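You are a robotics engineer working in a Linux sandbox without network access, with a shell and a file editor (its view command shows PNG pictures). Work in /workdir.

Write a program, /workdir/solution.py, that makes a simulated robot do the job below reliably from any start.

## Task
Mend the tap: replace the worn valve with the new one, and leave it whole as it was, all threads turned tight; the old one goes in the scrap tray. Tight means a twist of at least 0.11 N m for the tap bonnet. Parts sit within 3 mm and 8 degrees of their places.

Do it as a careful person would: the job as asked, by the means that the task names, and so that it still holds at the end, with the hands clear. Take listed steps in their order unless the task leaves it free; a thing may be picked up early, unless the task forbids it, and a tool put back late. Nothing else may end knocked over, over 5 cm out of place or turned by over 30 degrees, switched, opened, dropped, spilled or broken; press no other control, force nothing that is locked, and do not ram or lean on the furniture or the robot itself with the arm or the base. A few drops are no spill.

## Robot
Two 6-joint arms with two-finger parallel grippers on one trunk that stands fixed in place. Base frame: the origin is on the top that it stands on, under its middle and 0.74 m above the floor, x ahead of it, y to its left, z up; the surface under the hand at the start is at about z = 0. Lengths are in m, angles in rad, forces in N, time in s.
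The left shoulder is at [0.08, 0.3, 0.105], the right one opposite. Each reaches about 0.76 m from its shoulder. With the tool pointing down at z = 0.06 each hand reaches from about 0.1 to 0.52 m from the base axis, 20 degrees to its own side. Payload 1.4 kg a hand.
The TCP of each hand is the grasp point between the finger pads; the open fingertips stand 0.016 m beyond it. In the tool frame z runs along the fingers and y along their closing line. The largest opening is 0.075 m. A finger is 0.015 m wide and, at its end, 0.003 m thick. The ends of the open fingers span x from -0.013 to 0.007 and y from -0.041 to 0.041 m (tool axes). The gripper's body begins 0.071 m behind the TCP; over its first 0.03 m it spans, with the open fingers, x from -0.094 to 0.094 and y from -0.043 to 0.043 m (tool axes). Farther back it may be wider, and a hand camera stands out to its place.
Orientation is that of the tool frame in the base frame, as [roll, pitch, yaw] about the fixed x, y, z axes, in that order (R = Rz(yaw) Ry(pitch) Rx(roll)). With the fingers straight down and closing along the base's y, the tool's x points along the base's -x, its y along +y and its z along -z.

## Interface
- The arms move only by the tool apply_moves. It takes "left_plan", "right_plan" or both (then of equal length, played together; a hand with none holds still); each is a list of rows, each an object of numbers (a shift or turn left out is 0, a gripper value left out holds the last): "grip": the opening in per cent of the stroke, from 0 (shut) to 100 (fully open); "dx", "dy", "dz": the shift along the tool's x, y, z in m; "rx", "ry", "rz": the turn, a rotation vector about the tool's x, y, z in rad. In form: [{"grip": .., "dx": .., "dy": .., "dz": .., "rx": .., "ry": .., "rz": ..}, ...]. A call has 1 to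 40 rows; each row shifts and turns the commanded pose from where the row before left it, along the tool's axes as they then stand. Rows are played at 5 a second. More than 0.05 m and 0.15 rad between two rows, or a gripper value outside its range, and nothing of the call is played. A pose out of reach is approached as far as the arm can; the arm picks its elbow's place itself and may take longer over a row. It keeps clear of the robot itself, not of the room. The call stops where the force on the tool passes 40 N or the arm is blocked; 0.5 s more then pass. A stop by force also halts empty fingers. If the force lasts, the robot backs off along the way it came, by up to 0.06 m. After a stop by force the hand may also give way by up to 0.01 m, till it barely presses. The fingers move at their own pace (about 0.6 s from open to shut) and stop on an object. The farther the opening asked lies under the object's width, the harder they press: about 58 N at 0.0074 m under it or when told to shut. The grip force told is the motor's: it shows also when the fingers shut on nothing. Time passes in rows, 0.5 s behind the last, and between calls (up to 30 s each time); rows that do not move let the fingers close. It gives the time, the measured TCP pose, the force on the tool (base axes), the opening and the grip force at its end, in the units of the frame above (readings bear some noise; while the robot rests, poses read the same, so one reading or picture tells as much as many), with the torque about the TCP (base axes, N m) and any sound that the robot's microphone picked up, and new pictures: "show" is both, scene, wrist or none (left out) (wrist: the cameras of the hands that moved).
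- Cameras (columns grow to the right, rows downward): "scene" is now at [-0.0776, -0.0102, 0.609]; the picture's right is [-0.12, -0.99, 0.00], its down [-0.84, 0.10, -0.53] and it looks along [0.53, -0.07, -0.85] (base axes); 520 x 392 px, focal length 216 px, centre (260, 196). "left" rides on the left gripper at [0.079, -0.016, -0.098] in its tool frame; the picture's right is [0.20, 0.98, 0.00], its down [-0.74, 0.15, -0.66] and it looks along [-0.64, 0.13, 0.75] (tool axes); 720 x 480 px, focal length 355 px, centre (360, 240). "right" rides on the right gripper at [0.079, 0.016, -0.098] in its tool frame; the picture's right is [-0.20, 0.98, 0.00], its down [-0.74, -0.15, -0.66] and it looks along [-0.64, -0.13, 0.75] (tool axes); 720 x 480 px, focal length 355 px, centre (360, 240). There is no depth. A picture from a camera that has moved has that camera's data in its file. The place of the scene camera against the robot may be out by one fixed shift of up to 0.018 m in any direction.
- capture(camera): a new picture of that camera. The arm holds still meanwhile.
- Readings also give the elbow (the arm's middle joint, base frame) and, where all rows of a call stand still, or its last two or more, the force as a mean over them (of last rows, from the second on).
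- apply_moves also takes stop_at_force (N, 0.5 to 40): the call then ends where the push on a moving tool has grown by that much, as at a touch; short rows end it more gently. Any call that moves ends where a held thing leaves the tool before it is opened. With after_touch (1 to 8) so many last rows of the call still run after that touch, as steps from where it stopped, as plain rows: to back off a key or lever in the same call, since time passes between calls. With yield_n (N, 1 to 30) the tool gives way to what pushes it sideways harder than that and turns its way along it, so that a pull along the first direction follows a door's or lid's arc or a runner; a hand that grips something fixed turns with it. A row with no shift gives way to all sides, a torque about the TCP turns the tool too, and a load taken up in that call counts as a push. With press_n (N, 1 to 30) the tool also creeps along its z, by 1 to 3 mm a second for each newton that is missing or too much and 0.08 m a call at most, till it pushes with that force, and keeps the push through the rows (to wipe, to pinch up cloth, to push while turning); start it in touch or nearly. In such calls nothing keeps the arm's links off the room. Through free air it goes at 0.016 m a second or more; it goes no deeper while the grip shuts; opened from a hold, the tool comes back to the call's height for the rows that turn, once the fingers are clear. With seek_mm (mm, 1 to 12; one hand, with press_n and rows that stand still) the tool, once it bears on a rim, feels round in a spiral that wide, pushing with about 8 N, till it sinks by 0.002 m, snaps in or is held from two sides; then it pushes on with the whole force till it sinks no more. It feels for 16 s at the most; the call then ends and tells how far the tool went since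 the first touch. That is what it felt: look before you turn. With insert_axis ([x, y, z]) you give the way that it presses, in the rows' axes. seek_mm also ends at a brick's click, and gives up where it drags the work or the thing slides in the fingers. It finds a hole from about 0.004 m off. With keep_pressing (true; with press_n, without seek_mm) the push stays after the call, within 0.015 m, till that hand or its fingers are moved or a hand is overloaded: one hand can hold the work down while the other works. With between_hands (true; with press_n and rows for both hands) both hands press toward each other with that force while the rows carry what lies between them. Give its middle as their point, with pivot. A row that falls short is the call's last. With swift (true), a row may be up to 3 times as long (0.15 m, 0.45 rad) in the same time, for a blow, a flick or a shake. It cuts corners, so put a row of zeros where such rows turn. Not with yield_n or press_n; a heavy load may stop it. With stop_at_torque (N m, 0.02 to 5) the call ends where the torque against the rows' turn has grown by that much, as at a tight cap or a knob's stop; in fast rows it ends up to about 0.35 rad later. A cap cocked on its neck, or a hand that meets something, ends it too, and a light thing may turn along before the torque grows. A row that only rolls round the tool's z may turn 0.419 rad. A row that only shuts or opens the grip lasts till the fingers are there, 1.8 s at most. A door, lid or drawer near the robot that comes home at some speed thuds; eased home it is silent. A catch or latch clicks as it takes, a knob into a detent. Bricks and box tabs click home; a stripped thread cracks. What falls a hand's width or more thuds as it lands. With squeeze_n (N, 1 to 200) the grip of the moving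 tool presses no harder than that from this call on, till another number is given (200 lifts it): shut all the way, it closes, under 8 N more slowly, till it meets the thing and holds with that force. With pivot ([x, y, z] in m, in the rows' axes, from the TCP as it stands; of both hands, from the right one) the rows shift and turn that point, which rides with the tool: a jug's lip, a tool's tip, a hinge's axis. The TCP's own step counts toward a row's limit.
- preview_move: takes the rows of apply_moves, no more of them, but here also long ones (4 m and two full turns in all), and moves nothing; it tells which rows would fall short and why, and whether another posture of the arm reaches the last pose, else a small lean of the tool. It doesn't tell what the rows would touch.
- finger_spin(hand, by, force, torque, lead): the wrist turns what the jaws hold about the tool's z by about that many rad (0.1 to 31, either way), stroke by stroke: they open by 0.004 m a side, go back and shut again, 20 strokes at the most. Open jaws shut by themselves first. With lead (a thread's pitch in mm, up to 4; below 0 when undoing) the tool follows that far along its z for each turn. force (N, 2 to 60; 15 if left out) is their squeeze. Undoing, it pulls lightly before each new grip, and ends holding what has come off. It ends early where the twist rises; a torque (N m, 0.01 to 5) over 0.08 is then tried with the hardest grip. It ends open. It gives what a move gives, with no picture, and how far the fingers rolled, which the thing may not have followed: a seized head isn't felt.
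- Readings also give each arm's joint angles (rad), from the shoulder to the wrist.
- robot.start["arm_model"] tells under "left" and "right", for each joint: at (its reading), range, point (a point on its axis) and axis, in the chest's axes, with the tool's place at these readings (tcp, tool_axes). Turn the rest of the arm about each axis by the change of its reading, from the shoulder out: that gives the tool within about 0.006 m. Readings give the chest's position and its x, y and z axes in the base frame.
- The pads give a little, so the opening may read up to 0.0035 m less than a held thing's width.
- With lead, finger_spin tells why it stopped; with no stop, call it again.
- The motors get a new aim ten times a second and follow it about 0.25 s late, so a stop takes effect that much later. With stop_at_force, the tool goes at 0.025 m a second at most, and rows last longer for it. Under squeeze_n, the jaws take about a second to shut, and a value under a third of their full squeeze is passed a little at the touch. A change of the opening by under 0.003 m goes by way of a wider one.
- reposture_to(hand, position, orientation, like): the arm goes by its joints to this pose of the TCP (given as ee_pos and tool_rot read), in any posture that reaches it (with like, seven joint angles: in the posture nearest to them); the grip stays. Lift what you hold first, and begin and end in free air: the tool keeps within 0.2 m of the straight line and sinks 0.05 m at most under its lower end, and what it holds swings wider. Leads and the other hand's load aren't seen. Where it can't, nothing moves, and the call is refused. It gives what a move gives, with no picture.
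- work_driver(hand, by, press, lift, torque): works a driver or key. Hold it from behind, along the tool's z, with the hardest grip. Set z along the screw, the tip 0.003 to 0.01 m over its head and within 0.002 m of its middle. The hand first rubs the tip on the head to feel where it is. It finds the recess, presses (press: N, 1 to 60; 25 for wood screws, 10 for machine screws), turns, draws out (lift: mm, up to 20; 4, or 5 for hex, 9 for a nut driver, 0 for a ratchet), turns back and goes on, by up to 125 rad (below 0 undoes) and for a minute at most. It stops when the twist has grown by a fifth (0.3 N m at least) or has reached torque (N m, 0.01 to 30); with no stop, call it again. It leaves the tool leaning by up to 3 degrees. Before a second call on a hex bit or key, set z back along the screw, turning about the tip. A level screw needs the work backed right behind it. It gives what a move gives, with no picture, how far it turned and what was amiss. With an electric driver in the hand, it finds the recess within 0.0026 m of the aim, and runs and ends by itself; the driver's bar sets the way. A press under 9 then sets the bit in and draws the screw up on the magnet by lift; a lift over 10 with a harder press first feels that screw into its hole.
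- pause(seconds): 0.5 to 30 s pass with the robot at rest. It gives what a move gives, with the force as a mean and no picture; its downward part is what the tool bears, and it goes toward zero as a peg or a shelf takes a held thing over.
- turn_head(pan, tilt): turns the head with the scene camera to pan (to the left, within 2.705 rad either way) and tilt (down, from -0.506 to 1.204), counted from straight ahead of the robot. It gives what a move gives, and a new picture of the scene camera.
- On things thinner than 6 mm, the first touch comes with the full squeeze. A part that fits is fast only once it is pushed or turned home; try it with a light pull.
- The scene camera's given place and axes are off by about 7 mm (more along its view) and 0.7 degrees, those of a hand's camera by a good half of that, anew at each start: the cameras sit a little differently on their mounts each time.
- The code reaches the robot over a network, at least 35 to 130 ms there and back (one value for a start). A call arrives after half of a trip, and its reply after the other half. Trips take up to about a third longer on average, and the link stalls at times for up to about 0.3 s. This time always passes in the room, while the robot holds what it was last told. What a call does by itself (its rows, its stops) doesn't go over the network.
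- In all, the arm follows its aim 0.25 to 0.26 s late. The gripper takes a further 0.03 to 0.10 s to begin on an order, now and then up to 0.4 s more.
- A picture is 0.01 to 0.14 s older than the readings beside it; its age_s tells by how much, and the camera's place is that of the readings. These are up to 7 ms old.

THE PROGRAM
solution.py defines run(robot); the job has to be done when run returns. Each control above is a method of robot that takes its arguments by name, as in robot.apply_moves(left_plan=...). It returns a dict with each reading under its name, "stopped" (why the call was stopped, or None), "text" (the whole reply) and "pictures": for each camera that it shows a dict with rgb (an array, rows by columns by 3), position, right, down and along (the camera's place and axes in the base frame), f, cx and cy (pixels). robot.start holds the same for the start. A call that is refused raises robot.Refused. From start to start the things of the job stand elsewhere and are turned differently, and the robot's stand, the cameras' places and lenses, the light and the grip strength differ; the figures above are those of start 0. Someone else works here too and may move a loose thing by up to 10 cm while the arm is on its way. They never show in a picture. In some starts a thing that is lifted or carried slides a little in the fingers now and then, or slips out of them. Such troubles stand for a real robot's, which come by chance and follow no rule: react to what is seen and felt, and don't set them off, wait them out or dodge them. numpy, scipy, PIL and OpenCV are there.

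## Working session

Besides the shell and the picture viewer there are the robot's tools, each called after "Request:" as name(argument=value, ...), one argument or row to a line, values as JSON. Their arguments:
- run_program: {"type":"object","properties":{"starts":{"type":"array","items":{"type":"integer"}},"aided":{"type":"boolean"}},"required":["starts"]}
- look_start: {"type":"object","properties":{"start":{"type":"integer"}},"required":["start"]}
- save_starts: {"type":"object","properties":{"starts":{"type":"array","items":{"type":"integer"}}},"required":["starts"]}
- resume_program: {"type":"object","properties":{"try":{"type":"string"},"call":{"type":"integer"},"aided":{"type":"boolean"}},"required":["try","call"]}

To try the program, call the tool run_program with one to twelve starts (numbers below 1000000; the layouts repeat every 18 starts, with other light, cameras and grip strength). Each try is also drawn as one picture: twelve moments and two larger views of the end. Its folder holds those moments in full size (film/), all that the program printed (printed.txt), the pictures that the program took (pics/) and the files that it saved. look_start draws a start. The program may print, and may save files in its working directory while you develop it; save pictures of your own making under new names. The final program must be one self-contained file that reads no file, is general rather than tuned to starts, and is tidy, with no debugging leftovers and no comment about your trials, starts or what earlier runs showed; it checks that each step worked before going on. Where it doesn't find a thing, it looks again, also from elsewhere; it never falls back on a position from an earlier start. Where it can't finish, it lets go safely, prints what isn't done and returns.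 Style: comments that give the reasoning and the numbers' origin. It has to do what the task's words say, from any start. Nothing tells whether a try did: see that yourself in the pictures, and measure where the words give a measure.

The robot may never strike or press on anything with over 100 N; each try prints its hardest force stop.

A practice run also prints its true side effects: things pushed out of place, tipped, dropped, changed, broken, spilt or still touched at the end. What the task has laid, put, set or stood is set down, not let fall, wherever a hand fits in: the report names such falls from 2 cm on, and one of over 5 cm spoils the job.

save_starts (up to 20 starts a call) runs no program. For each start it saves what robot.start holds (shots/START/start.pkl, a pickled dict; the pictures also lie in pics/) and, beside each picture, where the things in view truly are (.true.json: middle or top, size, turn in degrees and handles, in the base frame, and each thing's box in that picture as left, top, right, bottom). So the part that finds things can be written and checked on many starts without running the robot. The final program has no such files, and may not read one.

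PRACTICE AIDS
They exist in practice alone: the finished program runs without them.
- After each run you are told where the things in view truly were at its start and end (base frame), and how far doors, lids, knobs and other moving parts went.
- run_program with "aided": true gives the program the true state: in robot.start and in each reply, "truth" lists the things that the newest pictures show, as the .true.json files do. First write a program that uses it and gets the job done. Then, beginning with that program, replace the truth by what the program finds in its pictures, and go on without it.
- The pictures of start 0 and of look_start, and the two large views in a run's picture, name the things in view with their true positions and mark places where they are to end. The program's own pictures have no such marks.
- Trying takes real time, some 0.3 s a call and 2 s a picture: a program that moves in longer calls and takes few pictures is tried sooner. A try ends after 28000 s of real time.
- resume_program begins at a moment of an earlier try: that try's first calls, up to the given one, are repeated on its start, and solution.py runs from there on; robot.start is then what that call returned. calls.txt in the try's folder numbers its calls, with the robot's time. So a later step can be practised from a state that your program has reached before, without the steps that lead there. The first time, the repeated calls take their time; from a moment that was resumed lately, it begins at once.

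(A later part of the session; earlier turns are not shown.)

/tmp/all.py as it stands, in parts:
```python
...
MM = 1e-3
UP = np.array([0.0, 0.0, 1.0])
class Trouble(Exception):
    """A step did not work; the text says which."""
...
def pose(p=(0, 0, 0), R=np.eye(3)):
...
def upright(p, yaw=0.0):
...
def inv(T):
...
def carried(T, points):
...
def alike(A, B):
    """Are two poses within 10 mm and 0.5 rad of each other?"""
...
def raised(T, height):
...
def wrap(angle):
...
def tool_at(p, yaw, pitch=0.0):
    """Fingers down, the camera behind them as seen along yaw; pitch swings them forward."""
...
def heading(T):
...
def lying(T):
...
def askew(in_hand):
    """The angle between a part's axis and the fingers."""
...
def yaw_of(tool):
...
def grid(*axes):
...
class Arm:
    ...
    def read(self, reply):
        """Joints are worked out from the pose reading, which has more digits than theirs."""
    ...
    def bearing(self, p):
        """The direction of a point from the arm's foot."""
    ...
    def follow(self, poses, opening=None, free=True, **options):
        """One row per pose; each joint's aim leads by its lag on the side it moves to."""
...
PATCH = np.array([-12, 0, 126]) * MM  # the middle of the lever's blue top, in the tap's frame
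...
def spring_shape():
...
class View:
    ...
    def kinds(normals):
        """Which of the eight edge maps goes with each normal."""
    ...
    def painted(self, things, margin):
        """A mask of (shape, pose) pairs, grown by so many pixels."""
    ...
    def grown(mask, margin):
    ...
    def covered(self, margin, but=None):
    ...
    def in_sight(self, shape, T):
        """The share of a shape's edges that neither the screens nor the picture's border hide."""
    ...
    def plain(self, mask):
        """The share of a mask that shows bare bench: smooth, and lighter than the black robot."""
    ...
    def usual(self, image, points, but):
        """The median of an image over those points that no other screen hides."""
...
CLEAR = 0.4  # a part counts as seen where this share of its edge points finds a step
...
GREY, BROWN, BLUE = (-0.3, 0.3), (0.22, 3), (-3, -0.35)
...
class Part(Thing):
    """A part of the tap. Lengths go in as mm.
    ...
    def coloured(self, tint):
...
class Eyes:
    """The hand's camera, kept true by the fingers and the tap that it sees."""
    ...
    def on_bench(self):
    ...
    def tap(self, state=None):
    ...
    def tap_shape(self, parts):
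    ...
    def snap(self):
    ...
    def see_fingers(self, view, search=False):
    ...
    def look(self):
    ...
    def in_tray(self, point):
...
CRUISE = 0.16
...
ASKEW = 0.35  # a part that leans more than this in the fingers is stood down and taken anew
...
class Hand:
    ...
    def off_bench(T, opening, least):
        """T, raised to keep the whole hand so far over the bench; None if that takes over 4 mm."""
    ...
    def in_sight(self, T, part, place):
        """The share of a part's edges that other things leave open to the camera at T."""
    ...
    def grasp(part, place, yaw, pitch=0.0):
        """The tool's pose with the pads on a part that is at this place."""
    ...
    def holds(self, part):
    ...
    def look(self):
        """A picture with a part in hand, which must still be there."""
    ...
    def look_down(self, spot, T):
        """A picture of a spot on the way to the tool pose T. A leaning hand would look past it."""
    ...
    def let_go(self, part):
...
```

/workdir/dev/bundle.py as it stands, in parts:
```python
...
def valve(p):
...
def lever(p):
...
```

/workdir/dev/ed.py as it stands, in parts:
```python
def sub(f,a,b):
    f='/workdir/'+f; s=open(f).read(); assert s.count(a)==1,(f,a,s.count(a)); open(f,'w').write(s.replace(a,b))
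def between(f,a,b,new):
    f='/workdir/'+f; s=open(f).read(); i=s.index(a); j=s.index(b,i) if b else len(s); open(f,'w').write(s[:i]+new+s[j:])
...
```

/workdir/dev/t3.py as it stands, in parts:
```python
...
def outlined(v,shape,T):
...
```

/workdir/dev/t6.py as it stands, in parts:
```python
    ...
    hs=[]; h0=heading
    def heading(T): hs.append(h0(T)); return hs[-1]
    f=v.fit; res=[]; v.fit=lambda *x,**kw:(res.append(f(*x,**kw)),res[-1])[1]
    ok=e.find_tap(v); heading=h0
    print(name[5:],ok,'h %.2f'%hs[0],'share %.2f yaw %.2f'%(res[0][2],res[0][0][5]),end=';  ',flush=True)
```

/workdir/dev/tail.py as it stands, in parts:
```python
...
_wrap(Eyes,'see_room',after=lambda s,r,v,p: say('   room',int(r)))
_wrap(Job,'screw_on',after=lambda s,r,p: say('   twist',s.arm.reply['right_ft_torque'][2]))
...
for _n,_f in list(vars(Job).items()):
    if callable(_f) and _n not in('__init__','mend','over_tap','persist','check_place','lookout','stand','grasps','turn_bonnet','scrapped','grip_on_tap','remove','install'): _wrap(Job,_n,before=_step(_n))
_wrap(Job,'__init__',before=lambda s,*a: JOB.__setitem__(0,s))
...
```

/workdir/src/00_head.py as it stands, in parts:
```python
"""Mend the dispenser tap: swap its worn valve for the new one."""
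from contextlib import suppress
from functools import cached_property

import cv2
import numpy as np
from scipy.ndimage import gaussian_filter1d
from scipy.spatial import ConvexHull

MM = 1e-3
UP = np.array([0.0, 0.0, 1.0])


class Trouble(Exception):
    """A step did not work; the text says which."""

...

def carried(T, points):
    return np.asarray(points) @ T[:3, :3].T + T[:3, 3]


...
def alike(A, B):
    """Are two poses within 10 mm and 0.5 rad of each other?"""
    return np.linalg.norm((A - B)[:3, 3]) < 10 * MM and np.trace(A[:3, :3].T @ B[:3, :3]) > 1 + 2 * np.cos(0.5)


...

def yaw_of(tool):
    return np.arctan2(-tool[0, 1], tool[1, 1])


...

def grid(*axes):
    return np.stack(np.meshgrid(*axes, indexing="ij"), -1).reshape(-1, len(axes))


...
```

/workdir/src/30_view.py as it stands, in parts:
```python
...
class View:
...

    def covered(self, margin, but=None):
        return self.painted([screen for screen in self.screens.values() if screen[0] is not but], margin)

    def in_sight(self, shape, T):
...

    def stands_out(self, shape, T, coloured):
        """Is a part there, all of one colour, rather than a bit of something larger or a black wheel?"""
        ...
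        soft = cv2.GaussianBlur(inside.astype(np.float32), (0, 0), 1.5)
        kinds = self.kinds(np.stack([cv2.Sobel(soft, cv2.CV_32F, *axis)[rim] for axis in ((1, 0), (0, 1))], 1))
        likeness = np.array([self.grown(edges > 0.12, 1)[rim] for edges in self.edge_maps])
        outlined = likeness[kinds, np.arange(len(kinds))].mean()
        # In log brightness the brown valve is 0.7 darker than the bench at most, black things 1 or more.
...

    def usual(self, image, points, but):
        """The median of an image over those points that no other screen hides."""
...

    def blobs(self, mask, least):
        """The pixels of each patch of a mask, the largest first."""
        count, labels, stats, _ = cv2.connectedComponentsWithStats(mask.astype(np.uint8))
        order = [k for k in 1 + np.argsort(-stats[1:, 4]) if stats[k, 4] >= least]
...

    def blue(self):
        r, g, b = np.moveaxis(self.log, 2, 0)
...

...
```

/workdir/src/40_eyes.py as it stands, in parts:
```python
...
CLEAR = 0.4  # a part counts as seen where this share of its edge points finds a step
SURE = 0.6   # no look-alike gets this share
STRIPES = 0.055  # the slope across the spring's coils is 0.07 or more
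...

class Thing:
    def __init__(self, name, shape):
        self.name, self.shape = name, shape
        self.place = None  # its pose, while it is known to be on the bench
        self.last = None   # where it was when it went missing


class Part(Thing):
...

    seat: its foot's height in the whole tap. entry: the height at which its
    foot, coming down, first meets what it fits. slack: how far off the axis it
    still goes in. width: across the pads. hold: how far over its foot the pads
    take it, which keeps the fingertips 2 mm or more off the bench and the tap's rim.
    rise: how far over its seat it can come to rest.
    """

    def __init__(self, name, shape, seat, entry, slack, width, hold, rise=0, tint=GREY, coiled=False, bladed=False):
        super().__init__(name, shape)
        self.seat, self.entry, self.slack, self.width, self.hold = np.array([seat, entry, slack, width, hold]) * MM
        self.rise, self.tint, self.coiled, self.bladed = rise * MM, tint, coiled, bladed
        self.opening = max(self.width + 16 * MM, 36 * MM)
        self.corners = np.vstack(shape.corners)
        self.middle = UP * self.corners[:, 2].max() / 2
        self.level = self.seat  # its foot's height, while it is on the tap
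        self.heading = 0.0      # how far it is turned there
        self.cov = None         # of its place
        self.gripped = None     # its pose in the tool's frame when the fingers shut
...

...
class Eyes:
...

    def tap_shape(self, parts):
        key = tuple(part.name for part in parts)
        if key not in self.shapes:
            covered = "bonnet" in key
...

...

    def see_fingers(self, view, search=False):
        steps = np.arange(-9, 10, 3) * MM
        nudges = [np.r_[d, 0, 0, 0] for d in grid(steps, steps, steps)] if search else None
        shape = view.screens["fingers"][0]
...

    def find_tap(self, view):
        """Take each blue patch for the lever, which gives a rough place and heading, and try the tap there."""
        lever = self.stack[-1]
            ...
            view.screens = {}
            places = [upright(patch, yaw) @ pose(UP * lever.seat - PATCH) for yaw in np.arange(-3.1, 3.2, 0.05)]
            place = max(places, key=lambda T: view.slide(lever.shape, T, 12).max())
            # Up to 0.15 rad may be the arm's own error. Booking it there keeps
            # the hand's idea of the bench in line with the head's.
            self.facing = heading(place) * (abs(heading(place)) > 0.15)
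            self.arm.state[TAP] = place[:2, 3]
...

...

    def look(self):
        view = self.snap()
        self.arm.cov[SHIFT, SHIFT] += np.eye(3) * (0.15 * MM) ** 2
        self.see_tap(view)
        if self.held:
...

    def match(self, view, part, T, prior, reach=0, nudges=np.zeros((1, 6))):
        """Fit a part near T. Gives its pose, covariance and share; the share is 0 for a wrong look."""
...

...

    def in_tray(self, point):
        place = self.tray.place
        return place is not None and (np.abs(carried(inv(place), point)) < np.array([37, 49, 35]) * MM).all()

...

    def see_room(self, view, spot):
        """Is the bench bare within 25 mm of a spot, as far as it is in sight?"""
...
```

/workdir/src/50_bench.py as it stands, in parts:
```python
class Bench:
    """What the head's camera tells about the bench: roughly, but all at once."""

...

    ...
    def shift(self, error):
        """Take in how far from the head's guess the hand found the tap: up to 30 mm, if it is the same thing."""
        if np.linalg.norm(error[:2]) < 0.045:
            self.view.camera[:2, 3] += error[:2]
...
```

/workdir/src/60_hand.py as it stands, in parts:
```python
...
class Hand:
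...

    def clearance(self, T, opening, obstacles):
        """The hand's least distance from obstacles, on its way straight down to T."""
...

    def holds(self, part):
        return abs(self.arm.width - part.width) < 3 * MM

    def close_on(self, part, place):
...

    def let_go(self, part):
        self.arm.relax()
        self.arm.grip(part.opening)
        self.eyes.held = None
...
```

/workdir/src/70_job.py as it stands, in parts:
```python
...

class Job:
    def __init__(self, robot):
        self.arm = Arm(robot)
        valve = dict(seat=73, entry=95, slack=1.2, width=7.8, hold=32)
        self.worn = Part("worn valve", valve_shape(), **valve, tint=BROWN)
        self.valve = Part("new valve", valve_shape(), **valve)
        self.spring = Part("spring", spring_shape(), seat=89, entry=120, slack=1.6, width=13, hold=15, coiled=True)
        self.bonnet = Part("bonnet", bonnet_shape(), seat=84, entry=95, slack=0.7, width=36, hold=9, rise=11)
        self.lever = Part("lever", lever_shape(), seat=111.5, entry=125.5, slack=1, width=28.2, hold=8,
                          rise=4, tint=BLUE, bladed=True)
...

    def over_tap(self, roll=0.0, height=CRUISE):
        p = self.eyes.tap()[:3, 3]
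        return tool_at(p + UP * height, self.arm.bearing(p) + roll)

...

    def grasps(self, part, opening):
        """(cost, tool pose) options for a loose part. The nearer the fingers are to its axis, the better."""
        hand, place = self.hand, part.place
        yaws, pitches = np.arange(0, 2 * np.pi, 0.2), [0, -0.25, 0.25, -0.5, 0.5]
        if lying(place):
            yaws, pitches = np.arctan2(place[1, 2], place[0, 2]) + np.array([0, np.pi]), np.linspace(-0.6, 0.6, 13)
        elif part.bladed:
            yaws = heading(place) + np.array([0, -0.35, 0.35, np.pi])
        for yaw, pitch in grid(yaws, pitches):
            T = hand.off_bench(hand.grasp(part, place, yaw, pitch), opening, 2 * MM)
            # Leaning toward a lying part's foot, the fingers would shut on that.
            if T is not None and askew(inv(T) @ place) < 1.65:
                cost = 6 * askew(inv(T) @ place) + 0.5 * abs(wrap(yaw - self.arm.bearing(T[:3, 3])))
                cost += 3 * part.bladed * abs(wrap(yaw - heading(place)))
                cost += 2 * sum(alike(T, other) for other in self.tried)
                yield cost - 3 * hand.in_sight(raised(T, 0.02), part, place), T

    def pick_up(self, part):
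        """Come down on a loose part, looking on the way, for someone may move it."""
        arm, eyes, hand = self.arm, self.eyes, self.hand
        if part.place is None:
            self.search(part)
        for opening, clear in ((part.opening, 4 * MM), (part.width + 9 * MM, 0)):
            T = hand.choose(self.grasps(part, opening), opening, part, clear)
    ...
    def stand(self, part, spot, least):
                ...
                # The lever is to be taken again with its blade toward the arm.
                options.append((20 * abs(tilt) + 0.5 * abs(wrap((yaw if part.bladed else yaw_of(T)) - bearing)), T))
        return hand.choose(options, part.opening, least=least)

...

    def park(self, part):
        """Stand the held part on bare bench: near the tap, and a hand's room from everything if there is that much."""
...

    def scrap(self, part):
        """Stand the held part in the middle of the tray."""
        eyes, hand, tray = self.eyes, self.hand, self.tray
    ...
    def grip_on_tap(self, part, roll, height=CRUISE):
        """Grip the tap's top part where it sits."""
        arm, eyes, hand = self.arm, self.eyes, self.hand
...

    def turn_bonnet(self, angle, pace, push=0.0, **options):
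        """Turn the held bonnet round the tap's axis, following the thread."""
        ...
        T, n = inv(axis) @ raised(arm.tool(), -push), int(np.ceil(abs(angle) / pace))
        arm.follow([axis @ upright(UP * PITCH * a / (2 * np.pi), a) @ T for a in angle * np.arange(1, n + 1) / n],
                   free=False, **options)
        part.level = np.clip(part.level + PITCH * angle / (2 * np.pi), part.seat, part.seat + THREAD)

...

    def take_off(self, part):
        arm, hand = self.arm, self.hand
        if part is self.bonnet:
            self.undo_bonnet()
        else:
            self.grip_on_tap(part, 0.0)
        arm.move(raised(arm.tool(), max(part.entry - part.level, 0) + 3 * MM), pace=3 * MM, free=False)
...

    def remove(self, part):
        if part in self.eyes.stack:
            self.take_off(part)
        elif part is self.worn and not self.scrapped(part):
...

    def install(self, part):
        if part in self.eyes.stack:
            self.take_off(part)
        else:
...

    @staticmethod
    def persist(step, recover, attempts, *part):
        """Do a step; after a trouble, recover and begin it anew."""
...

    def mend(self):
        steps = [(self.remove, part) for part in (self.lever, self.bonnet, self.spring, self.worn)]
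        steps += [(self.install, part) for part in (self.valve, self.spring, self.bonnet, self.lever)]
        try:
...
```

```bash
cd /workdir && cat > /tmp/e.py <<'EOF'
exec(open('/workdir/dev/ed.py').read())
sub(HEAD,'''"""Mend the dispenser tap: swap its worn valve for the new one."""
''','''"""Mend the dispenser tap: swap its worn valve for the new one.

The right arm pulls the lever off, undoes the bonnet, lifts out the spring and
stands all three on the bench. The worn valve goes in the scrap tray. Then the
new valve, the spring, the bonnet and the lever go on, in that order.

The parts fit to about 1 mm, but the arm's readings are out by up to 15 mm and
6 degrees. So edge models of the tap, the parts and the fingers are fitted to
the hand's pictures, and a Kalman filter learns the arm's errors from them.
Every step is checked; after a trouble the part is found and the step redone.

Lengths are in m and angles in rad, unless told otherwise. Poses are 4 x 4
matrices. A part's frame is at the middle of its foot, with z along its axis.
"""
''')
sub(HEAD,'''    return np.linalg.norm((A - B)[:3, 3]) < 10 * MM and np.trace(A[:3, :3].T @ B[:3, :3]) > 1 + 2 * np.cos(0.5)
''','''    cosine = (np.trace(A[:3, :3].T @ B[:3, :3]) - 1) / 2
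    return np.linalg.norm((A - B)[:3, 3]) < 10 * MM and cosine > np.cos(0.5)
''')
sub(HEAD,'''def heading(T):
''','''def heading(T):
    """Which way a thing's x points."""
''')
sub(HEAD,'''def yaw_of(tool):
''','''def yaw_of(tool):
    """The yaw that tool_at would take; told by the closing line, so pitch does not matter."""
''')
sub(HEAD,'''def grid(*axes):
''','''def grid(*axes):
    """Every combination of values, one to a row."""
''')
sub(HEAD,'''def carried(T, points):
''','''def carried(T, points):
    """Points of T's frame, in the outer frame."""
''')
sub(VIEW,'count, labels, stats, _ =','_, labels, stats, _ =')
sub(VIEW,'''        # In log brightness the brown valve is 0.7 darker than the bench at most, black things 1 or more.
        return outlined > 0.88 and np.median(self.light[band]) - np.median(self.light[core]) < 0.85
''','''        # In log brightness, brown is up to 0.7 darker than the bench and black 1 or more.
        return outlined > 0.88 and np.median(self.light[band]) - np.median(self.light[core]) < 0.85
''')
sub(VIEW,'''        kinds = self.kinds(np.stack([cv2.Sobel(soft, cv2.CV_32F, *axis)[rim] for axis in ((1, 0), (0, 1))], 1))
''','''        kinds = self.kinds(np.column_stack(np.gradient(soft)[::-1][0:2] and [
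            cv2.Sobel(soft, cv2.CV_32F, *axis)[rim] for axis in ((1, 0), (0, 1))]))
''')
between(VIEW,'    def stands_out(','    def usual(','''    def outlined(self, mask, rim):
        """The share of a mask's rim pixels that have an edge of their direction within 1 px."""
        soft = cv2.GaussianBlur(mask.astype(np.float32), (0, 0), 1.5)
        normals = np.stack([cv2.Sobel(soft, cv2.CV_32F, *axis)[rim] for axis in ((1, 0), (0, 1))], 1)
        found = np.array([self.grown(edges > 0.12, 1)[rim] for edges in self.edge_maps])
        return found[self.kinds(normals), np.arange(len(normals))].mean()

    def stands_out(self, shape, T, coloured):
        """Is a whole thing there, rather than a bit of something else?

        It has bare bench round it, an unbroken outline and one colour. And it is not
        black: in log brightness brown is up to 0.7 under the bench, black 1 or more.
        """
        free, inside = ~self.covered(4, shape), self.painted([(shape, T)], 0)
        band = self.grown(inside, 10) & ~self.grown(inside, 4) & free
        rim = inside & self.grown(~inside, 1) & free
        core = ~self.grown(~inside, 2) & ~self.painted([self.screens["fingers"]], 2)
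        return (rim.any() and core.any() and self.plain(band) > 0.75
                and self.outlined(inside, rim) > 0.88 and coloured[core].mean() > 0.85
                and np.median(self.light[band]) - np.median(self.light[core]) < 0.85)

''')
sub(VIEW,'''    def covered(self, margin, but=None):
''','''    def covered(self, margin, but=None):
        """A mask of the known things, but for one shape."""
''')
sub(VIEW,'''    def blue(self):''','''    # Colours are told by differences of log red, green and blue, which shade hardly changes.

    def blue(self):''')
sub(EYES,'SURE = 0.6   # no look-alike gets this share','SURE = 0.6   # a find this good ends a search; chance edges reach a little over CLEAR')
sub(EYES,'''class Thing:
''','''class Thing:
    """Something loose on the bench."""

''')
between(EYES,'''    seat: its foot's height''','        self.opening =','''    seat: its foot's height in the whole tap.
    entry: the height at which its foot, coming down, first meets what it fits.
    slack: how far off the axis it still goes in.
    width: across the pads.
    hold: how far over its foot the pads take it; the fingertips then stay
        2 mm or more off the bench and the tap's rim.
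    rise: how far over its seat it can come to rest.
    """

    def __init__(self, name, shape, seat, entry, slack, width, hold,
                 rise=0, tint=GREY, coiled=False, bladed=False):
        super().__init__(name, shape)
        self.seat, self.entry, self.slack = seat * MM, entry * MM, slack * MM
        self.width, self.hold, self.rise = width * MM, hold * MM, rise * MM
        self.tint, self.coiled, self.bladed = tint, coiled, bladed
        # 8 mm to spare on each side, and at least enough for the camera to see between the fingers.
''')
sub(EYES,'''        """Take each blue patch for the lever, which gives a rough place and heading, and try the tap there."""''','''        """Take each blue patch for the lever, and try the tap at its rough place and heading."""''')
sub(EYES,'''            places = [upright(patch, yaw) @ pose(UP * lever.seat - PATCH) for yaw in np.arange(-3.1, 3.2, 0.05)]
''','''            offset = pose(UP * lever.seat - PATCH)
            places = [upright(patch, yaw) @ offset for yaw in np.arange(-3.1, 3.2, 0.05)]
''')
sub(EYES,'Up to 0.15 rad may be','Up to 10 degrees may be')
sub(EYES,'(abs(heading(place)) > 0.15)','(abs(heading(place)) > np.radians(10))')
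sub(EYES,'''    def match(self, view''','''    @staticmethod
    def match(view''')
sub(EYES,'''    def see_room(self, view''','''    @staticmethod
    def see_room(view''')
sub(EYES,'''    def tap_shape(self, parts):
''','''    def tap_shape(self, parts):
        """The tap with these parts on it. The bonnet hides the two below it."""
''')
sub(EYES,'''    def see_fingers(self, view, search=False):
''','''    def see_fingers(self, view, search=False):
        """Learn the camera's seat from the fingers. At first it may be 9 mm out, hence the search."""
''')
sub(EYES,'''    def look(self):
        view = self.snap()
''','''    def look(self):
        """A new picture, used on the tap and the held part. The arm's error drifts a little with posture."""
        view = self.snap()
''')
sub(EYES,'''    def in_tray(self, point):
''','''    def in_tray(self, point):
        """Is a point between the tray's walls, and no higher than the middle of a part standing there?"""
''')
sub(BENCH,'''class Bench:''','''# ---------------------------------------------------------------- the head's picture

class Bench:''')
sub(BENCH,'''        """Take in how far from the head's guess the hand found the tap: up to 30 mm, if it is the same thing."""
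''','''        """Line this picture up with the hand's find of the tap. Over 45 mm apart, they are two things."""
''')
sub(HAND,'''    def clearance(self, T''','''    @staticmethod
    def clearance(T''')
sub(HAND,'''    def holds(self, part):
''','''    def holds(self, part):
        """The pads give a little, so the opening may differ from the part's width by 3 mm."""
''')
sub(HAND,'''    def let_go(self, part):
''','''    def let_go(self, part):
        """The push is taken off first, or the soft arm would spring forward as the fingers open."""
''')
sub(JOB,'''        self.spring = Part("spring", spring_shape(), seat=89, entry=120, slack=1.6, width=13, hold=15, coiled=True)
''','''        self.spring = Part("spring", spring_shape(), seat=89, entry=120, slack=1.6, width=13, hold=15,
                           coiled=True)
''')
sub(JOB,'''class Job:
''','''class Job:
    """The steps of the repair, and what to do when one fails."""

''')
sub(JOB,'''    def over_tap(self, roll=0.0, height=CRUISE):
        p = self.eyes.tap()[:3, 3]
        return tool_at(p + UP * height,''','''    def over_tap(self, roll):
        p = self.eyes.tap()[:3, 3]
        return tool_at(p + UP * CRUISE,''')
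between(JOB,'    def grasps(self','    def pick_up(','''    def grasps(self, part, opening):
        """(cost, tool pose) options for a loose part.

        Most of all the fingers should be along its axis. Then the lever's blade should
        point back, the camera have a clear view, and the wrist be near its middle.
        """
        hand, place = self.hand, part.place
        yaws, pitches = np.arange(0, 2 * np.pi, 0.2), [0, -0.25, 0.25, -0.5, 0.5]
        if lying(place):
            yaws = np.arctan2(place[1, 2], place[0, 2]) + np.array([0, np.pi])
            pitches = np.linspace(-0.6, 0.6, 13)
        elif part.bladed:
            yaws = heading(place) + np.array([0, -0.35, 0.35, np.pi])
        for yaw, pitch in grid(yaws, pitches):
            T = hand.off_bench(hand.grasp(part, place, yaw, pitch), opening, 2 * MM)
            # Leaning toward a lying part's foot, the fingers would shut on that.
            if T is not None and askew(inv(T) @ place) < 1.65:
                cost = 6 * askew(inv(T) @ place) + 0.5 * abs(wrap(yaw - self.arm.bearing(T[:3, 3])))
                cost += 3 * part.bladed * abs(wrap(yaw - heading(place)))
                cost += 2 * sum(alike(T, other) for other in self.tried)
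                yield cost - 3 * hand.in_sight(raised(T, 0.02), part, place), T

''')
sub(JOB,'''        arm, eyes, hand = self.arm, self.eyes, self.hand
        if part.place is None:
            self.search(part)
        for opening''','''        arm, hand = self.arm, self.hand
        if part.place is None:
            self.search(part)
        # Close to other things, a narrow opening may still get in.
        for opening''')
sub(JOB,'''                options.append((20 * abs(tilt) + 0.5 * abs(wrap((yaw if part.bladed else yaw_of(T)) - bearing)), T))
''','''                roll = wrap((yaw if part.bladed else yaw_of(T)) - bearing)
                options.append((20 * abs(tilt) + 0.5 * abs(roll), T))
''')
between(JOB,'    def park(self','    def scrap(self','''    def free_spots(self, part, bare):
        """Spots for the held part with so much bare bench round them, the best first.

        The hand reaches straight down from 0.17 to 0.38 m off the arm's foot. Near the
        tap the arm's errors are known best, but the hand needs 0.1 m beside its bracket.
        """
        spots = grid(np.arange(0.1, 0.4, 0.01), np.arange(-0.33, 0.05, 0.01), [0.0])
        reach = np.linalg.norm((spots - self.arm.points[0])[:, :2], axis=1)
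        cost = away = np.linalg.norm(spots - carried(self.eyes.tap(), [0.015, 0, 0]), axis=1)
        if askew(part.in_hand) > ASKEW:
            # A leaning hand needs all the room it can get, also from the robot's trunk.
            others = [np.linalg.norm(spots - thing.place[:3, 3], axis=1) for thing in self.eyes.on_bench()]
            cost = -np.min([away - 0.05, reach - 0.15, *others], 0)
        good = (self.bench.free(spots) > bare) & (reach > 0.17) & (reach < 0.38) & (away > 0.1)
        return spots[good][np.argsort(cost[good])][::2]

    def park(self, part):
        """Stand the held part on bare bench: a hand's room from everything, or else a finger's."""
        taken = [thing.place[:3, 3] for thing in self.eyes.on_bench()]
        for bare, apart, clear in ((0.03, 0.085, 12 * MM), (0.015, 0.05, 4 * MM)):
            for spot in self.free_spots(part, bare):
                if any(np.linalg.norm(spot - other) < apart for other in taken):
                    continue
                T = self.stand(part, spot, clear)
                if T is None:
                    continue
                if self.eyes.see_room(self.hand.look_down(spot, T), spot):
                    self.set_down(part, T)
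                    return
                taken.append(spot)
        raise Trouble(f"there is no room to set the {part.name} down")

''')
sub(JOB,'''        """Stand the held part in the middle of the tray."""''','''        """Stand the held part in the middle of the tray, whose floor is 4 mm thick."""''')
sub(JOB,'''        """Grip the tap's top part where it sits."""''','''        """Grip the tap's top part where it sits. Height 0: the open fingers are round it already."""''')
sub(JOB,'''        arm.follow([axis @ upright(UP * PITCH * a / (2 * np.pi), a) @ T for a in angle * np.arange(1, n + 1) / n],
                   free=False, **options)
''','''        angles = angle * np.arange(1, n + 1) / n
        arm.follow([axis @ upright(UP * PITCH * a / (2 * np.pi), a) @ T for a in angles], free=False)
''')
sub(JOB,'def turn_bonnet(self, angle, pace, push=0.0, **options):','def turn_bonnet(self, angle, pace, push=0.0):')
sub(JOB,'''    def take_off(self, part):
''','''    def take_off(self, part):
        """Lift the tap's top part off, slowly while it is still guided. The lever pops off at 5 to 8 N."""
''')
sub(JOB,'''    def remove(self, part):
''','''    def remove(self, part):
        """A part that has fallen on the bench may stay there, unless it is the worn valve."""
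''')
sub(JOB,'''    def install(self, part):
''','''    def install(self, part):
        """Put a part on the tap, and see that it sits within 3 mm and 5 degrees (the task allows 8)."""
''')
sub(JOB,'''    def mend(self):
''','''    def mend(self):
        """All steps in their order; the hand ends 0.1 m over the tap, clear of everything."""
''')
EOF
python3 /tmp/e.py; awk 'length>110{print FILENAME":"FNR": "length}' src/*.py
python3 - <<'EOF'
s=open('/workdir/dev/tail.py').read()
s=s.replace("_wrap(Eyes,'see_room',after=lambda s,r,v,p: say('   room',int(r)))","_room=Eyes.see_room\ndef _rm(s,v,p): r=_room(v,p); say('   room',int(r)); return r\nEyes.see_room=_rm")
s=s.replace("'over_tap','persist'","'over_tap','free_spots','persist'")
open('/workdir/dev/tail.py','w').write(s)
EOF
python3 dev/t4.py runs/018_start* runs/019_start* 2>&1 | awk '{printf "%s; ", substr($0,10)}'; sed -n '235,430p' src/70_job.py
```

```text
start10 ['new valve 0.83 0.0']; start11 ['new valve 0.85 0.0']; start12 ['new valve 0.78 0.0', 'lever 0.87 0.2']; start13 ['new valve 0.84 0.0']; start14 ['new valve 0.82 0.0']; start15 ['new valve 0.73 0.0']; start16 ['new valve 0.71 0.0']; start4 ['new valve 0.64 0.0']; start17 ['new valve 0.67 0.0']; start18 ['new valve 0.77 0.0']; start19 ['new valve 0.70 0.0', 'lever 0.92 0.0']; start20 ['new valve 0.75 0.0']; start21 ['new valve 0.78 0.0']; start22 ['new valve 0.61 0.0']; start23 ['new valve 0.70 0.0']; start24 ['new valve 0.77 0.0']; start25 ['new valve 0.85 0.0']; start26 ['new valve 0.86 0.0']; start27 ['new valve 0.69 0.0']; start28 ['new valve 0.85 0.0', 'spring 0.72 0.9'];         """Stand the held part in the middle of the tray, whose floor is 4 mm thick."""
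        eyes, hand, tray = self.eyes, self.hand, self.tray
        for _ in range(3):
            if tray.place is not None:
                spot = carried(tray.place, UP * 4 * MM)
                T = self.stand(part, spot, 4 * MM)
                if T is not None and eyes.see_tray(hand.look_down(spot, T)):
                    break
            self.search(tray)
        else:
            raise Trouble("the scrap tray is out of reach")
        self.set_down(part, T)
        if not self.scrapped(part):
            raise Trouble(f"the {part.name} is not in the tray")

    def scrapped(self, part):
        return part.place is not None and self.eyes.in_tray(carried(part.place, part.middle))

    # -------------------------------------------------------- at the tap

    def grip_on_tap(self, part, roll, height=CRUISE):
        """Grip the tap's top part where it sits. Height 0: the open fingers are round it already."""
        arm, eyes, hand = self.arm, self.eyes, self.hand
        yaw = eyes.facing if part is self.lever else arm.bearing(eyes.tap()[:3, 3]) + roll

        def goal(over=0.0):
            return hand.grasp(part, raised(eyes.tap(), part.level + over), yaw)
        hand.travel(goal(), part.opening, height)
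        if height:
            arm.move(goal(10 * MM), pace=10 * MM)
            eyes.look()
            arm.move(goal(), pace=4 * MM)
        arm.trim(goal())
        hand.close_on(part, eyes.tap() @ upright(UP * part.level, part.heading))

    def turn_bonnet(self, angle, pace, push=0.0):
        """Turn the held bonnet round the tap's axis, following the thread."""
        arm, axis, part = self.arm, self.eyes.tap(), self.bonnet
        T, n = inv(axis) @ raised(arm.tool(), -push), int(np.ceil(abs(angle) / pace))
        angles = angle * np.arange(1, n + 1) / n
        arm.follow([axis @ upright(UP * PITCH * a / (2 * np.pi), a) @ T for a in angles], free=False)
        part.level = np.clip(part.level + PITCH * angle / (2 * np.pi), part.seat, part.seat + THREAD)

    def undo_bonnet(self):
        """Stroke by stroke, until the bonnet follows a light pull (6 mm of aim, about 8 N)."""
        arm, part = self.arm, self.bonnet
        for stroke in range(9):
            self.grip_on_tap(part, -HALF_STROKE, 0 if stroke else CRUISE)
            self.turn_bonnet(2 * HALF_STROKE, 0.14)
            if part.level > part.seat + THREAD - MM:
                T = arm.tool()
                arm.move(raised(T, 6 * MM), pace=2 * MM, free=False)
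                if arm.tool()[2, 3] - T[2, 3] > 4 * MM:
                    return
            self.hand.let_go(part)
        raise Trouble("the bonnet does not come undone")

    def take_off(self, part):
        """Lift the tap's top part off, slowly while it is still guided. The lever pops off at 5 to 8 N."""
        arm, hand = self.arm, self.hand
        if part is self.bonnet:
            self.undo_bonnet()
        else:
            self.grip_on_tap(part, 0.0)
        arm.move(raised(arm.tool(), max(part.entry - part.level, 0) + 3 * MM), pace=3 * MM, free=False)
        self.eyes.unstack(part)
        hand.travel(arm.tool())
        hand.look()

    def lead_in(self, part, roll, level):
        """Bring the held part down into its place until it rests, with its foot at that level.

        A part that misses is lifted and tried a little aside, in a widening
        spiral; dragged over the rim it would tilt in the fingers.
        """
        arm, eyes, hand = self.arm, self.eyes, self.hand
        yaw = 0.0  # of the part on the tap: only the lever's matters, the others suit the wrist
        if part is not self.lever:
            yaw = arm.bearing(eyes.tap()[:3, 3]) + roll - yaw_of(inv(part.in_hand)) - eyes.facing

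        def goal(level, aside=np.zeros(3)):
            return eyes.tap() @ upright(aside + UP * level, yaw) @ inv(part.in_hand)
        if askew(part.in_hand) > ASKEW or arm.room(arm.solve(goal(level))) < 0.01:
            raise Trouble(f"the {part.name} is held awkwardly")
        hand.travel(goal(level))
        hand.look()
        for attempt in range(14):
            arm.move(goal(part.entry + 4 * MM), pace=4 * MM)
            hand.look()
            aside = rot(UP * 2.4 * attempt)[:, 0] * 0.6 * part.slack * np.sqrt(max(attempt - 1, 0))
            arm.trim(goal(part.entry + 2 * MM, aside), 0.35 * MM, part.in_hand[:3, 3])
            arm.dip(arm.tool()[2, 3] - goal(part.entry - 3 * MM)[2, 3])
            if hand.lower(goal(level, aside)) < 2 * MM:
                part.level = level
                eyes.stack.append(part)
                return goal(level)
        raise Trouble(f"the {part.name} does not go into its place")

    def snap_on(self, part):
        """Press the lever home, in steps of about 5 N, until it is heard to snap."""
        self.arm.heard = ""
        T = self.lead_in(part, 0.0, part.seat + MM)
        for beyond in (10, 15, 20):
            self.hand.lower(T, beyond * MM)
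            if "snap" in self.arm.heard:
                return
        raise Trouble("the lever does not snap on")

    def screw_on(self, part):
        """Turn the bonnet down under a light push: quickly at first, then feeling for the twist."""
        arm, twist = self.arm, 0.0
        self.lead_in(part, HALF_STROKE, part.seat + THREAD)
        for stroke in range(8):
            if stroke:
                self.hand.let_go(part)
                self.grip_on_tap(part, HALF_STROKE, 0)
            left, push = 2 * HALF_STROKE, 3 * MM
            while left > 0.01:
                # The twist rises over the last 0.4 rad, and steeply at the very end.
                step = 1.2 if part.level > part.seat + 1.5 * MM else 0.15 if twist < 0.14 else 0.05
                self.turn_bonnet(-min(step, left), 0.14 if step > 1 else 0.075, push)
                left, push, twist = left - step, 0.0, max(twist, arm.reply["right_ft_torque"][2])
                if twist > TIGHT:
                    return
        raise Trouble("the bonnet does not get tight")

    # -------------------------------------------------------- the steps

    def remove(self, part):
        """A part that has fallen on the bench may stay there, unless it is the worn valve."""
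        if part in self.eyes.stack:
            self.take_off(part)
        elif part is self.worn and not self.scrapped(part):
            self.pick_up(part)
        else:
            return
        (self.scrap if part is self.worn else self.park)(part)

    def install(self, part):
        """Put a part on the tap, and see that it sits within 3 mm and 5 degrees (the task allows 8)."""
        if part in self.eyes.stack:
            self.take_off(part)
        else:
            self.pick_up(part)
        if part is self.bonnet:
            self.screw_on(part)
        elif part is self.lever:
            self.snap_on(part)
        else:
            self.lead_in(part, 0.0, part.seat)
        self.hand.let_go(part)
        if not self.see_on_tap(part) or part.level > part.seat + 3 * MM or abs(part.heading) > 0.09:
            raise Trouble(f"the {part.name} does not sit in its place")
        part.level = part.seat

    def free_hand(self, part):
        """After a trouble: leave the part where it is safe, on the tap or on the bench."""
        arm, eyes, hand = self.arm, self.eyes, self.hand
        if eyes.held and hand.holds(part) and part not in eyes.stack:
            self.park(part)
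        elif eyes.held or arm.reply["right_grasp_force"] > 5:
            if part.place is None:
                part.last = arm.tool()[:3, 3]
            hand.let_go(part)
        hand.travel(arm.tool())

    def recover(self, part):
        """After a trouble: empty the hand, and see where the part has got to."""
        self.free_hand(part)
        if part.place is None and not self.see_on_tap(part):
            self.search(part)

    def forget(self):
        """After a survey that failed, nothing that it learnt is trusted."""
        self.arm.forget()
        self.valve.place = self.tray.place = None

    @staticmethod
    def persist(step, recover, attempts, *part):
        """Do a step; after a trouble, recover and begin it anew."""
        for attempt in range(1, attempts + 1):
            try:
                if attempt > 1:
                    recover(*part)
                return step(*part)
            except Trouble as trouble:
                if attempt == attempts:
                    raise
                print(f"Trying again, since {trouble}.")

    def give_up(self, part):
        """Empty the hand. Failing a good spot, the part goes straight down until something bears it."""
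        arm, hand = self.arm, self.hand
        with suppress(Trouble):
            self.free_hand(part)
        with suppress(Trouble):
```

```bash
cd /workdir && ls src dev && cat dev/mk.sh dev/tail.py && wc -l src/*.py
```

```text
dev:
V.pkl
am0.py
ba.py
bundle.py
cands.py
e1.py
e2.py
e3.py
e4.py
e5.py
e6.py
e7.py
e8.py
ed.py
fing.py
fing2.py
finger.pkl
geo.py
held.py
kfit.py
kfit2.py
kfit3.py
kfit4.py
kin.py
lg.py
lib0.py
lib1.py
mk.sh
mont.py
moves.py
off1.py
off2.py
show.sh
slides.py
sum.sh
t1.py
t2.py
t3.py
t4.py
t5.py
t6.py
tail.py
twist.py
vz.py
x1.py
x_drop1.py
x_drop2.py

src:
00_head.py
10_arm.py
20_shape.py
25_models.py
30_view.py
40_eyes.py
50_bench.py
60_hand.py
70_job.py
#!/bin/bash
cd /workdir; cat src/*.py dev/tail.py "$@" > solution.py; python3 -c "import solution" && echo ok


# ======================= dev tail =======================
import pickle as _pk, traceback as _tb, sys as _sys, functools as _ft, time as _time
np.set_printoptions(precision=1, suppress=True, linewidth=220)
LOG=[]; TXT=[]; NCALL=[0]; JOB=[None]; CHK={}
def say(*a): TXT.append(f'[{NCALL[0]}] '+' '.join(str(x) for x in a))
class Spy:
    def __init__(s,r): s._r=r; s.start=r.start; s.Refused=r.Refused; s.truth={}
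    def __getstate__(s): return {}
    def __getattr__(s,name):
        if name.startswith('_'): raise AttributeError(name)
        f=getattr(s._r,name)
        def call(**kw):
            o=f(**kw); NCALL[0]+=1
            if o.get('truth'): s.truth={t['name']:t for t in o['truth']}
            rec={k:v for k,v in o.items() if k not in('pictures',)}
            rec['pictures']={c:{k:(cv2.imencode('.png',np.asarray(v))[1].tobytes() if k=='rgb' else v) for k,v in p.items()} for c,p in (o.get('pictures') or {}).items()}
            j=JOB[0]; stk=[]; fr=_sys._getframe(1)
            while fr is not None and fr.f_code.co_name!='run':
                if fr.f_code.co_name not in('w','<genexpr>'): stk.append(fr.f_code.co_name)
                fr=fr.f_back
            info={'stack':stk[::-1]}
            if j is not None and hasattr(j,'eyes'):
                e=j.eyes; info.update(state=j.arm.state.copy(),q=j.arm.q.copy(),aim=j.arm.aim.copy(),width=j.arm.width,held=e.held and (e.held.name,e.held.in_hand.copy()),
                    places={t.name:t.place.copy() for t in e.on_bench()},parts=[p.name for p in e.stack])
            LOG.append((name,kw,rec,info))
            extra=[l for l in o.get('text','').split('\n') if not l.startswith(('time_s','left_','right_','chest','head pan','right joints allow'))]
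            if name!='preview_move' and name!='capture' and (o.get('stopped') or any(extra)): say('  !',name,'>'.join(stk[::-1][1:]),'|',o.get('stopped'),'|',' '.join(extra)[:300])
            return o
        return call
def _wrap(cls,name,before=None,after=None):
    f=getattr(cls,name)
    @_ft.wraps(f)
    def w(s,*a,**k):
        if before: before(s,*a,**k)
        r=f(s,*a,**k)
        if after: after(s,r,*a,**k)
        return r
    setattr(cls,name,w)
def _nm(a): return ' '.join(x.name for x in a if isinstance(x,Thing))
LAST=[None]
def _fit(s,r,*a,**k): LAST[0]=r
_wrap(View,'fit',after=_fit)
def _cal(s,r,v,shape,place,*a,**k):
    d,_,sh=LAST[0]
    if place==s.tap: d=gap(pose(UP*.1),nudged(np.eye(4),d)@pose(UP*.1))
    say('   cal','tap' if place==s.tap else 'fing',int(r),f'{sh:.2f}',d*1000)
_wrap(Eyes,'calibrate',after=_cal)
def _see(s,r,v,p,*a,**k): say('   see',p.name,int(r),f'{LAST[0][2]:.2f}',LAST[0][0]*1000,None if p.place is None else p.place[:3,3]*1000)
_wrap(Eyes,'see',after=_see)
_wrap(Eyes,'find',after=lambda s,r,v,p,*a,**k: say('   find',p.name,'%.2f'%r,None if p.place is None else p.place[:3,3]*1000))
_N=[0]
_wrap(Arm,'trim',before=lambda *a,**k:_N.__setitem__(0,NCALL[0]),after=lambda s,r,T,w=0,tip=(0,0,0): say('   trim',NCALL[0]-_N[0],(carried(s.tool(),tip)-carried(T,tip))*1000,gap(T,s.tool())[3:]*1000))
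def _foot(j): 
    p=j.eyes.held; return ((j.arm.tool()@p.in_hand)[:3,3]-j.eyes.tap()[:3,3]-UP*p.entry)*1000
_wrap(Arm,'dip',after=lambda s,r,*a: say('   dip',_foot(JOB[0])))
_wrap(Eyes,'see_held',after=lambda s,r,v: say('   held',int(r),f'{LAST[0][2]:.2f}',s.held.in_hand[:3,3]*1000,s.held.in_hand[:2,2]*1000,round(np.degrees(wrap(heading(s.held.in_hand)-np.pi)),1) if s.held.bladed else ''))
_wrap(Hand,'lower',after=lambda s,r,T,*a,**k: say('   lower',gap(T,s.arm.tool())*1000,s.arm.reply['right_ft_force']))
_wrap(Hand,'close_on',after=lambda s,r,p,*a,**k: say('   close',p.name,s.arm.width,p.in_hand[:3,3]*1000))
_wrap(Eyes,'see_on_tap',after=lambda s,r,v,p: say('   on_tap',p.name,r and (round((p.level-p.seat)*1000,1),round(np.degrees(p.heading),1))))
_wrap(Eyes,'see_tray',after=lambda s,r,v,**k: say('   tray',int(r)))
_room=Eyes.see_room
def _rm(s,v,p): r=_room(v,p); say('   room',int(r)); return r
Eyes.see_room=_rm
_wrap(Job,'screw_on',after=lambda s,r,p: say('   twist',s.arm.reply['right_ft_torque'][2]))
_init=Trouble.__init__
def _tr(s,*a): _init(s,*a); say('TROUBLE',*a)
Trouble.__init__=_tr
def _step(name):
    def before(s,*a,**k):
        say(name,_nm(a),'t=%.0f'%s.arm.reply['time_s'])
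        pass
    return before
def _state(j):
    a=j.arm; e=j.eyes
    return dict(arm={k:v for k,v in a.__dict__.items() if k not in('robot','reply')},stack=[p.name for p in e.stack],untouched=e.untouched,held=e.held and e.held.name,
        things={t.name:{k:v for k,v in t.__dict__.items() if k in('place','cov','in_hand','gripped','level','last','heading')} for t in e.parts+[e.tray]})
for _n,_f in list(vars(Job).items()):
    if callable(_f) and _n not in('__init__','mend','over_tap','free_spots','persist','check_place','lookout','stand','grasps','turn_bonnet','scrapped','grip_on_tap','remove','install'): _wrap(Job,_n,before=_step(_n))
_wrap(Job,'__init__',before=lambda s,*a: JOB.__setitem__(0,s))
_run=run
def run(robot):
    spy=Spy(robot); t0=_time.process_time()
    try: _run(spy)
    except Exception:
        say(_tb.format_exc()); print(_tb.format_exc()[-600:])
    finally:
        say('cpu',round(_time.process_time()-t0),'pics',sum(len(l[2]['pictures']) for l in LOG))
        st={k:v for k,v in robot.start.items()}
        _pk.dump(dict(start=st,log=LOG,chk=CHK),open('log.pkl','wb')); open('log.txt','w').write('\n'.join(TXT)+'\n')
  132 src/00_head.py
  207 src/10_arm.py
   86 src/20_shape.py
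  126 src/25_models.py
  239 src/30_view.py
  319 src/40_eyes.py
   55 src/50_bench.py
  140 src/60_hand.py
  455 src/70_job.py
 1759 total
```

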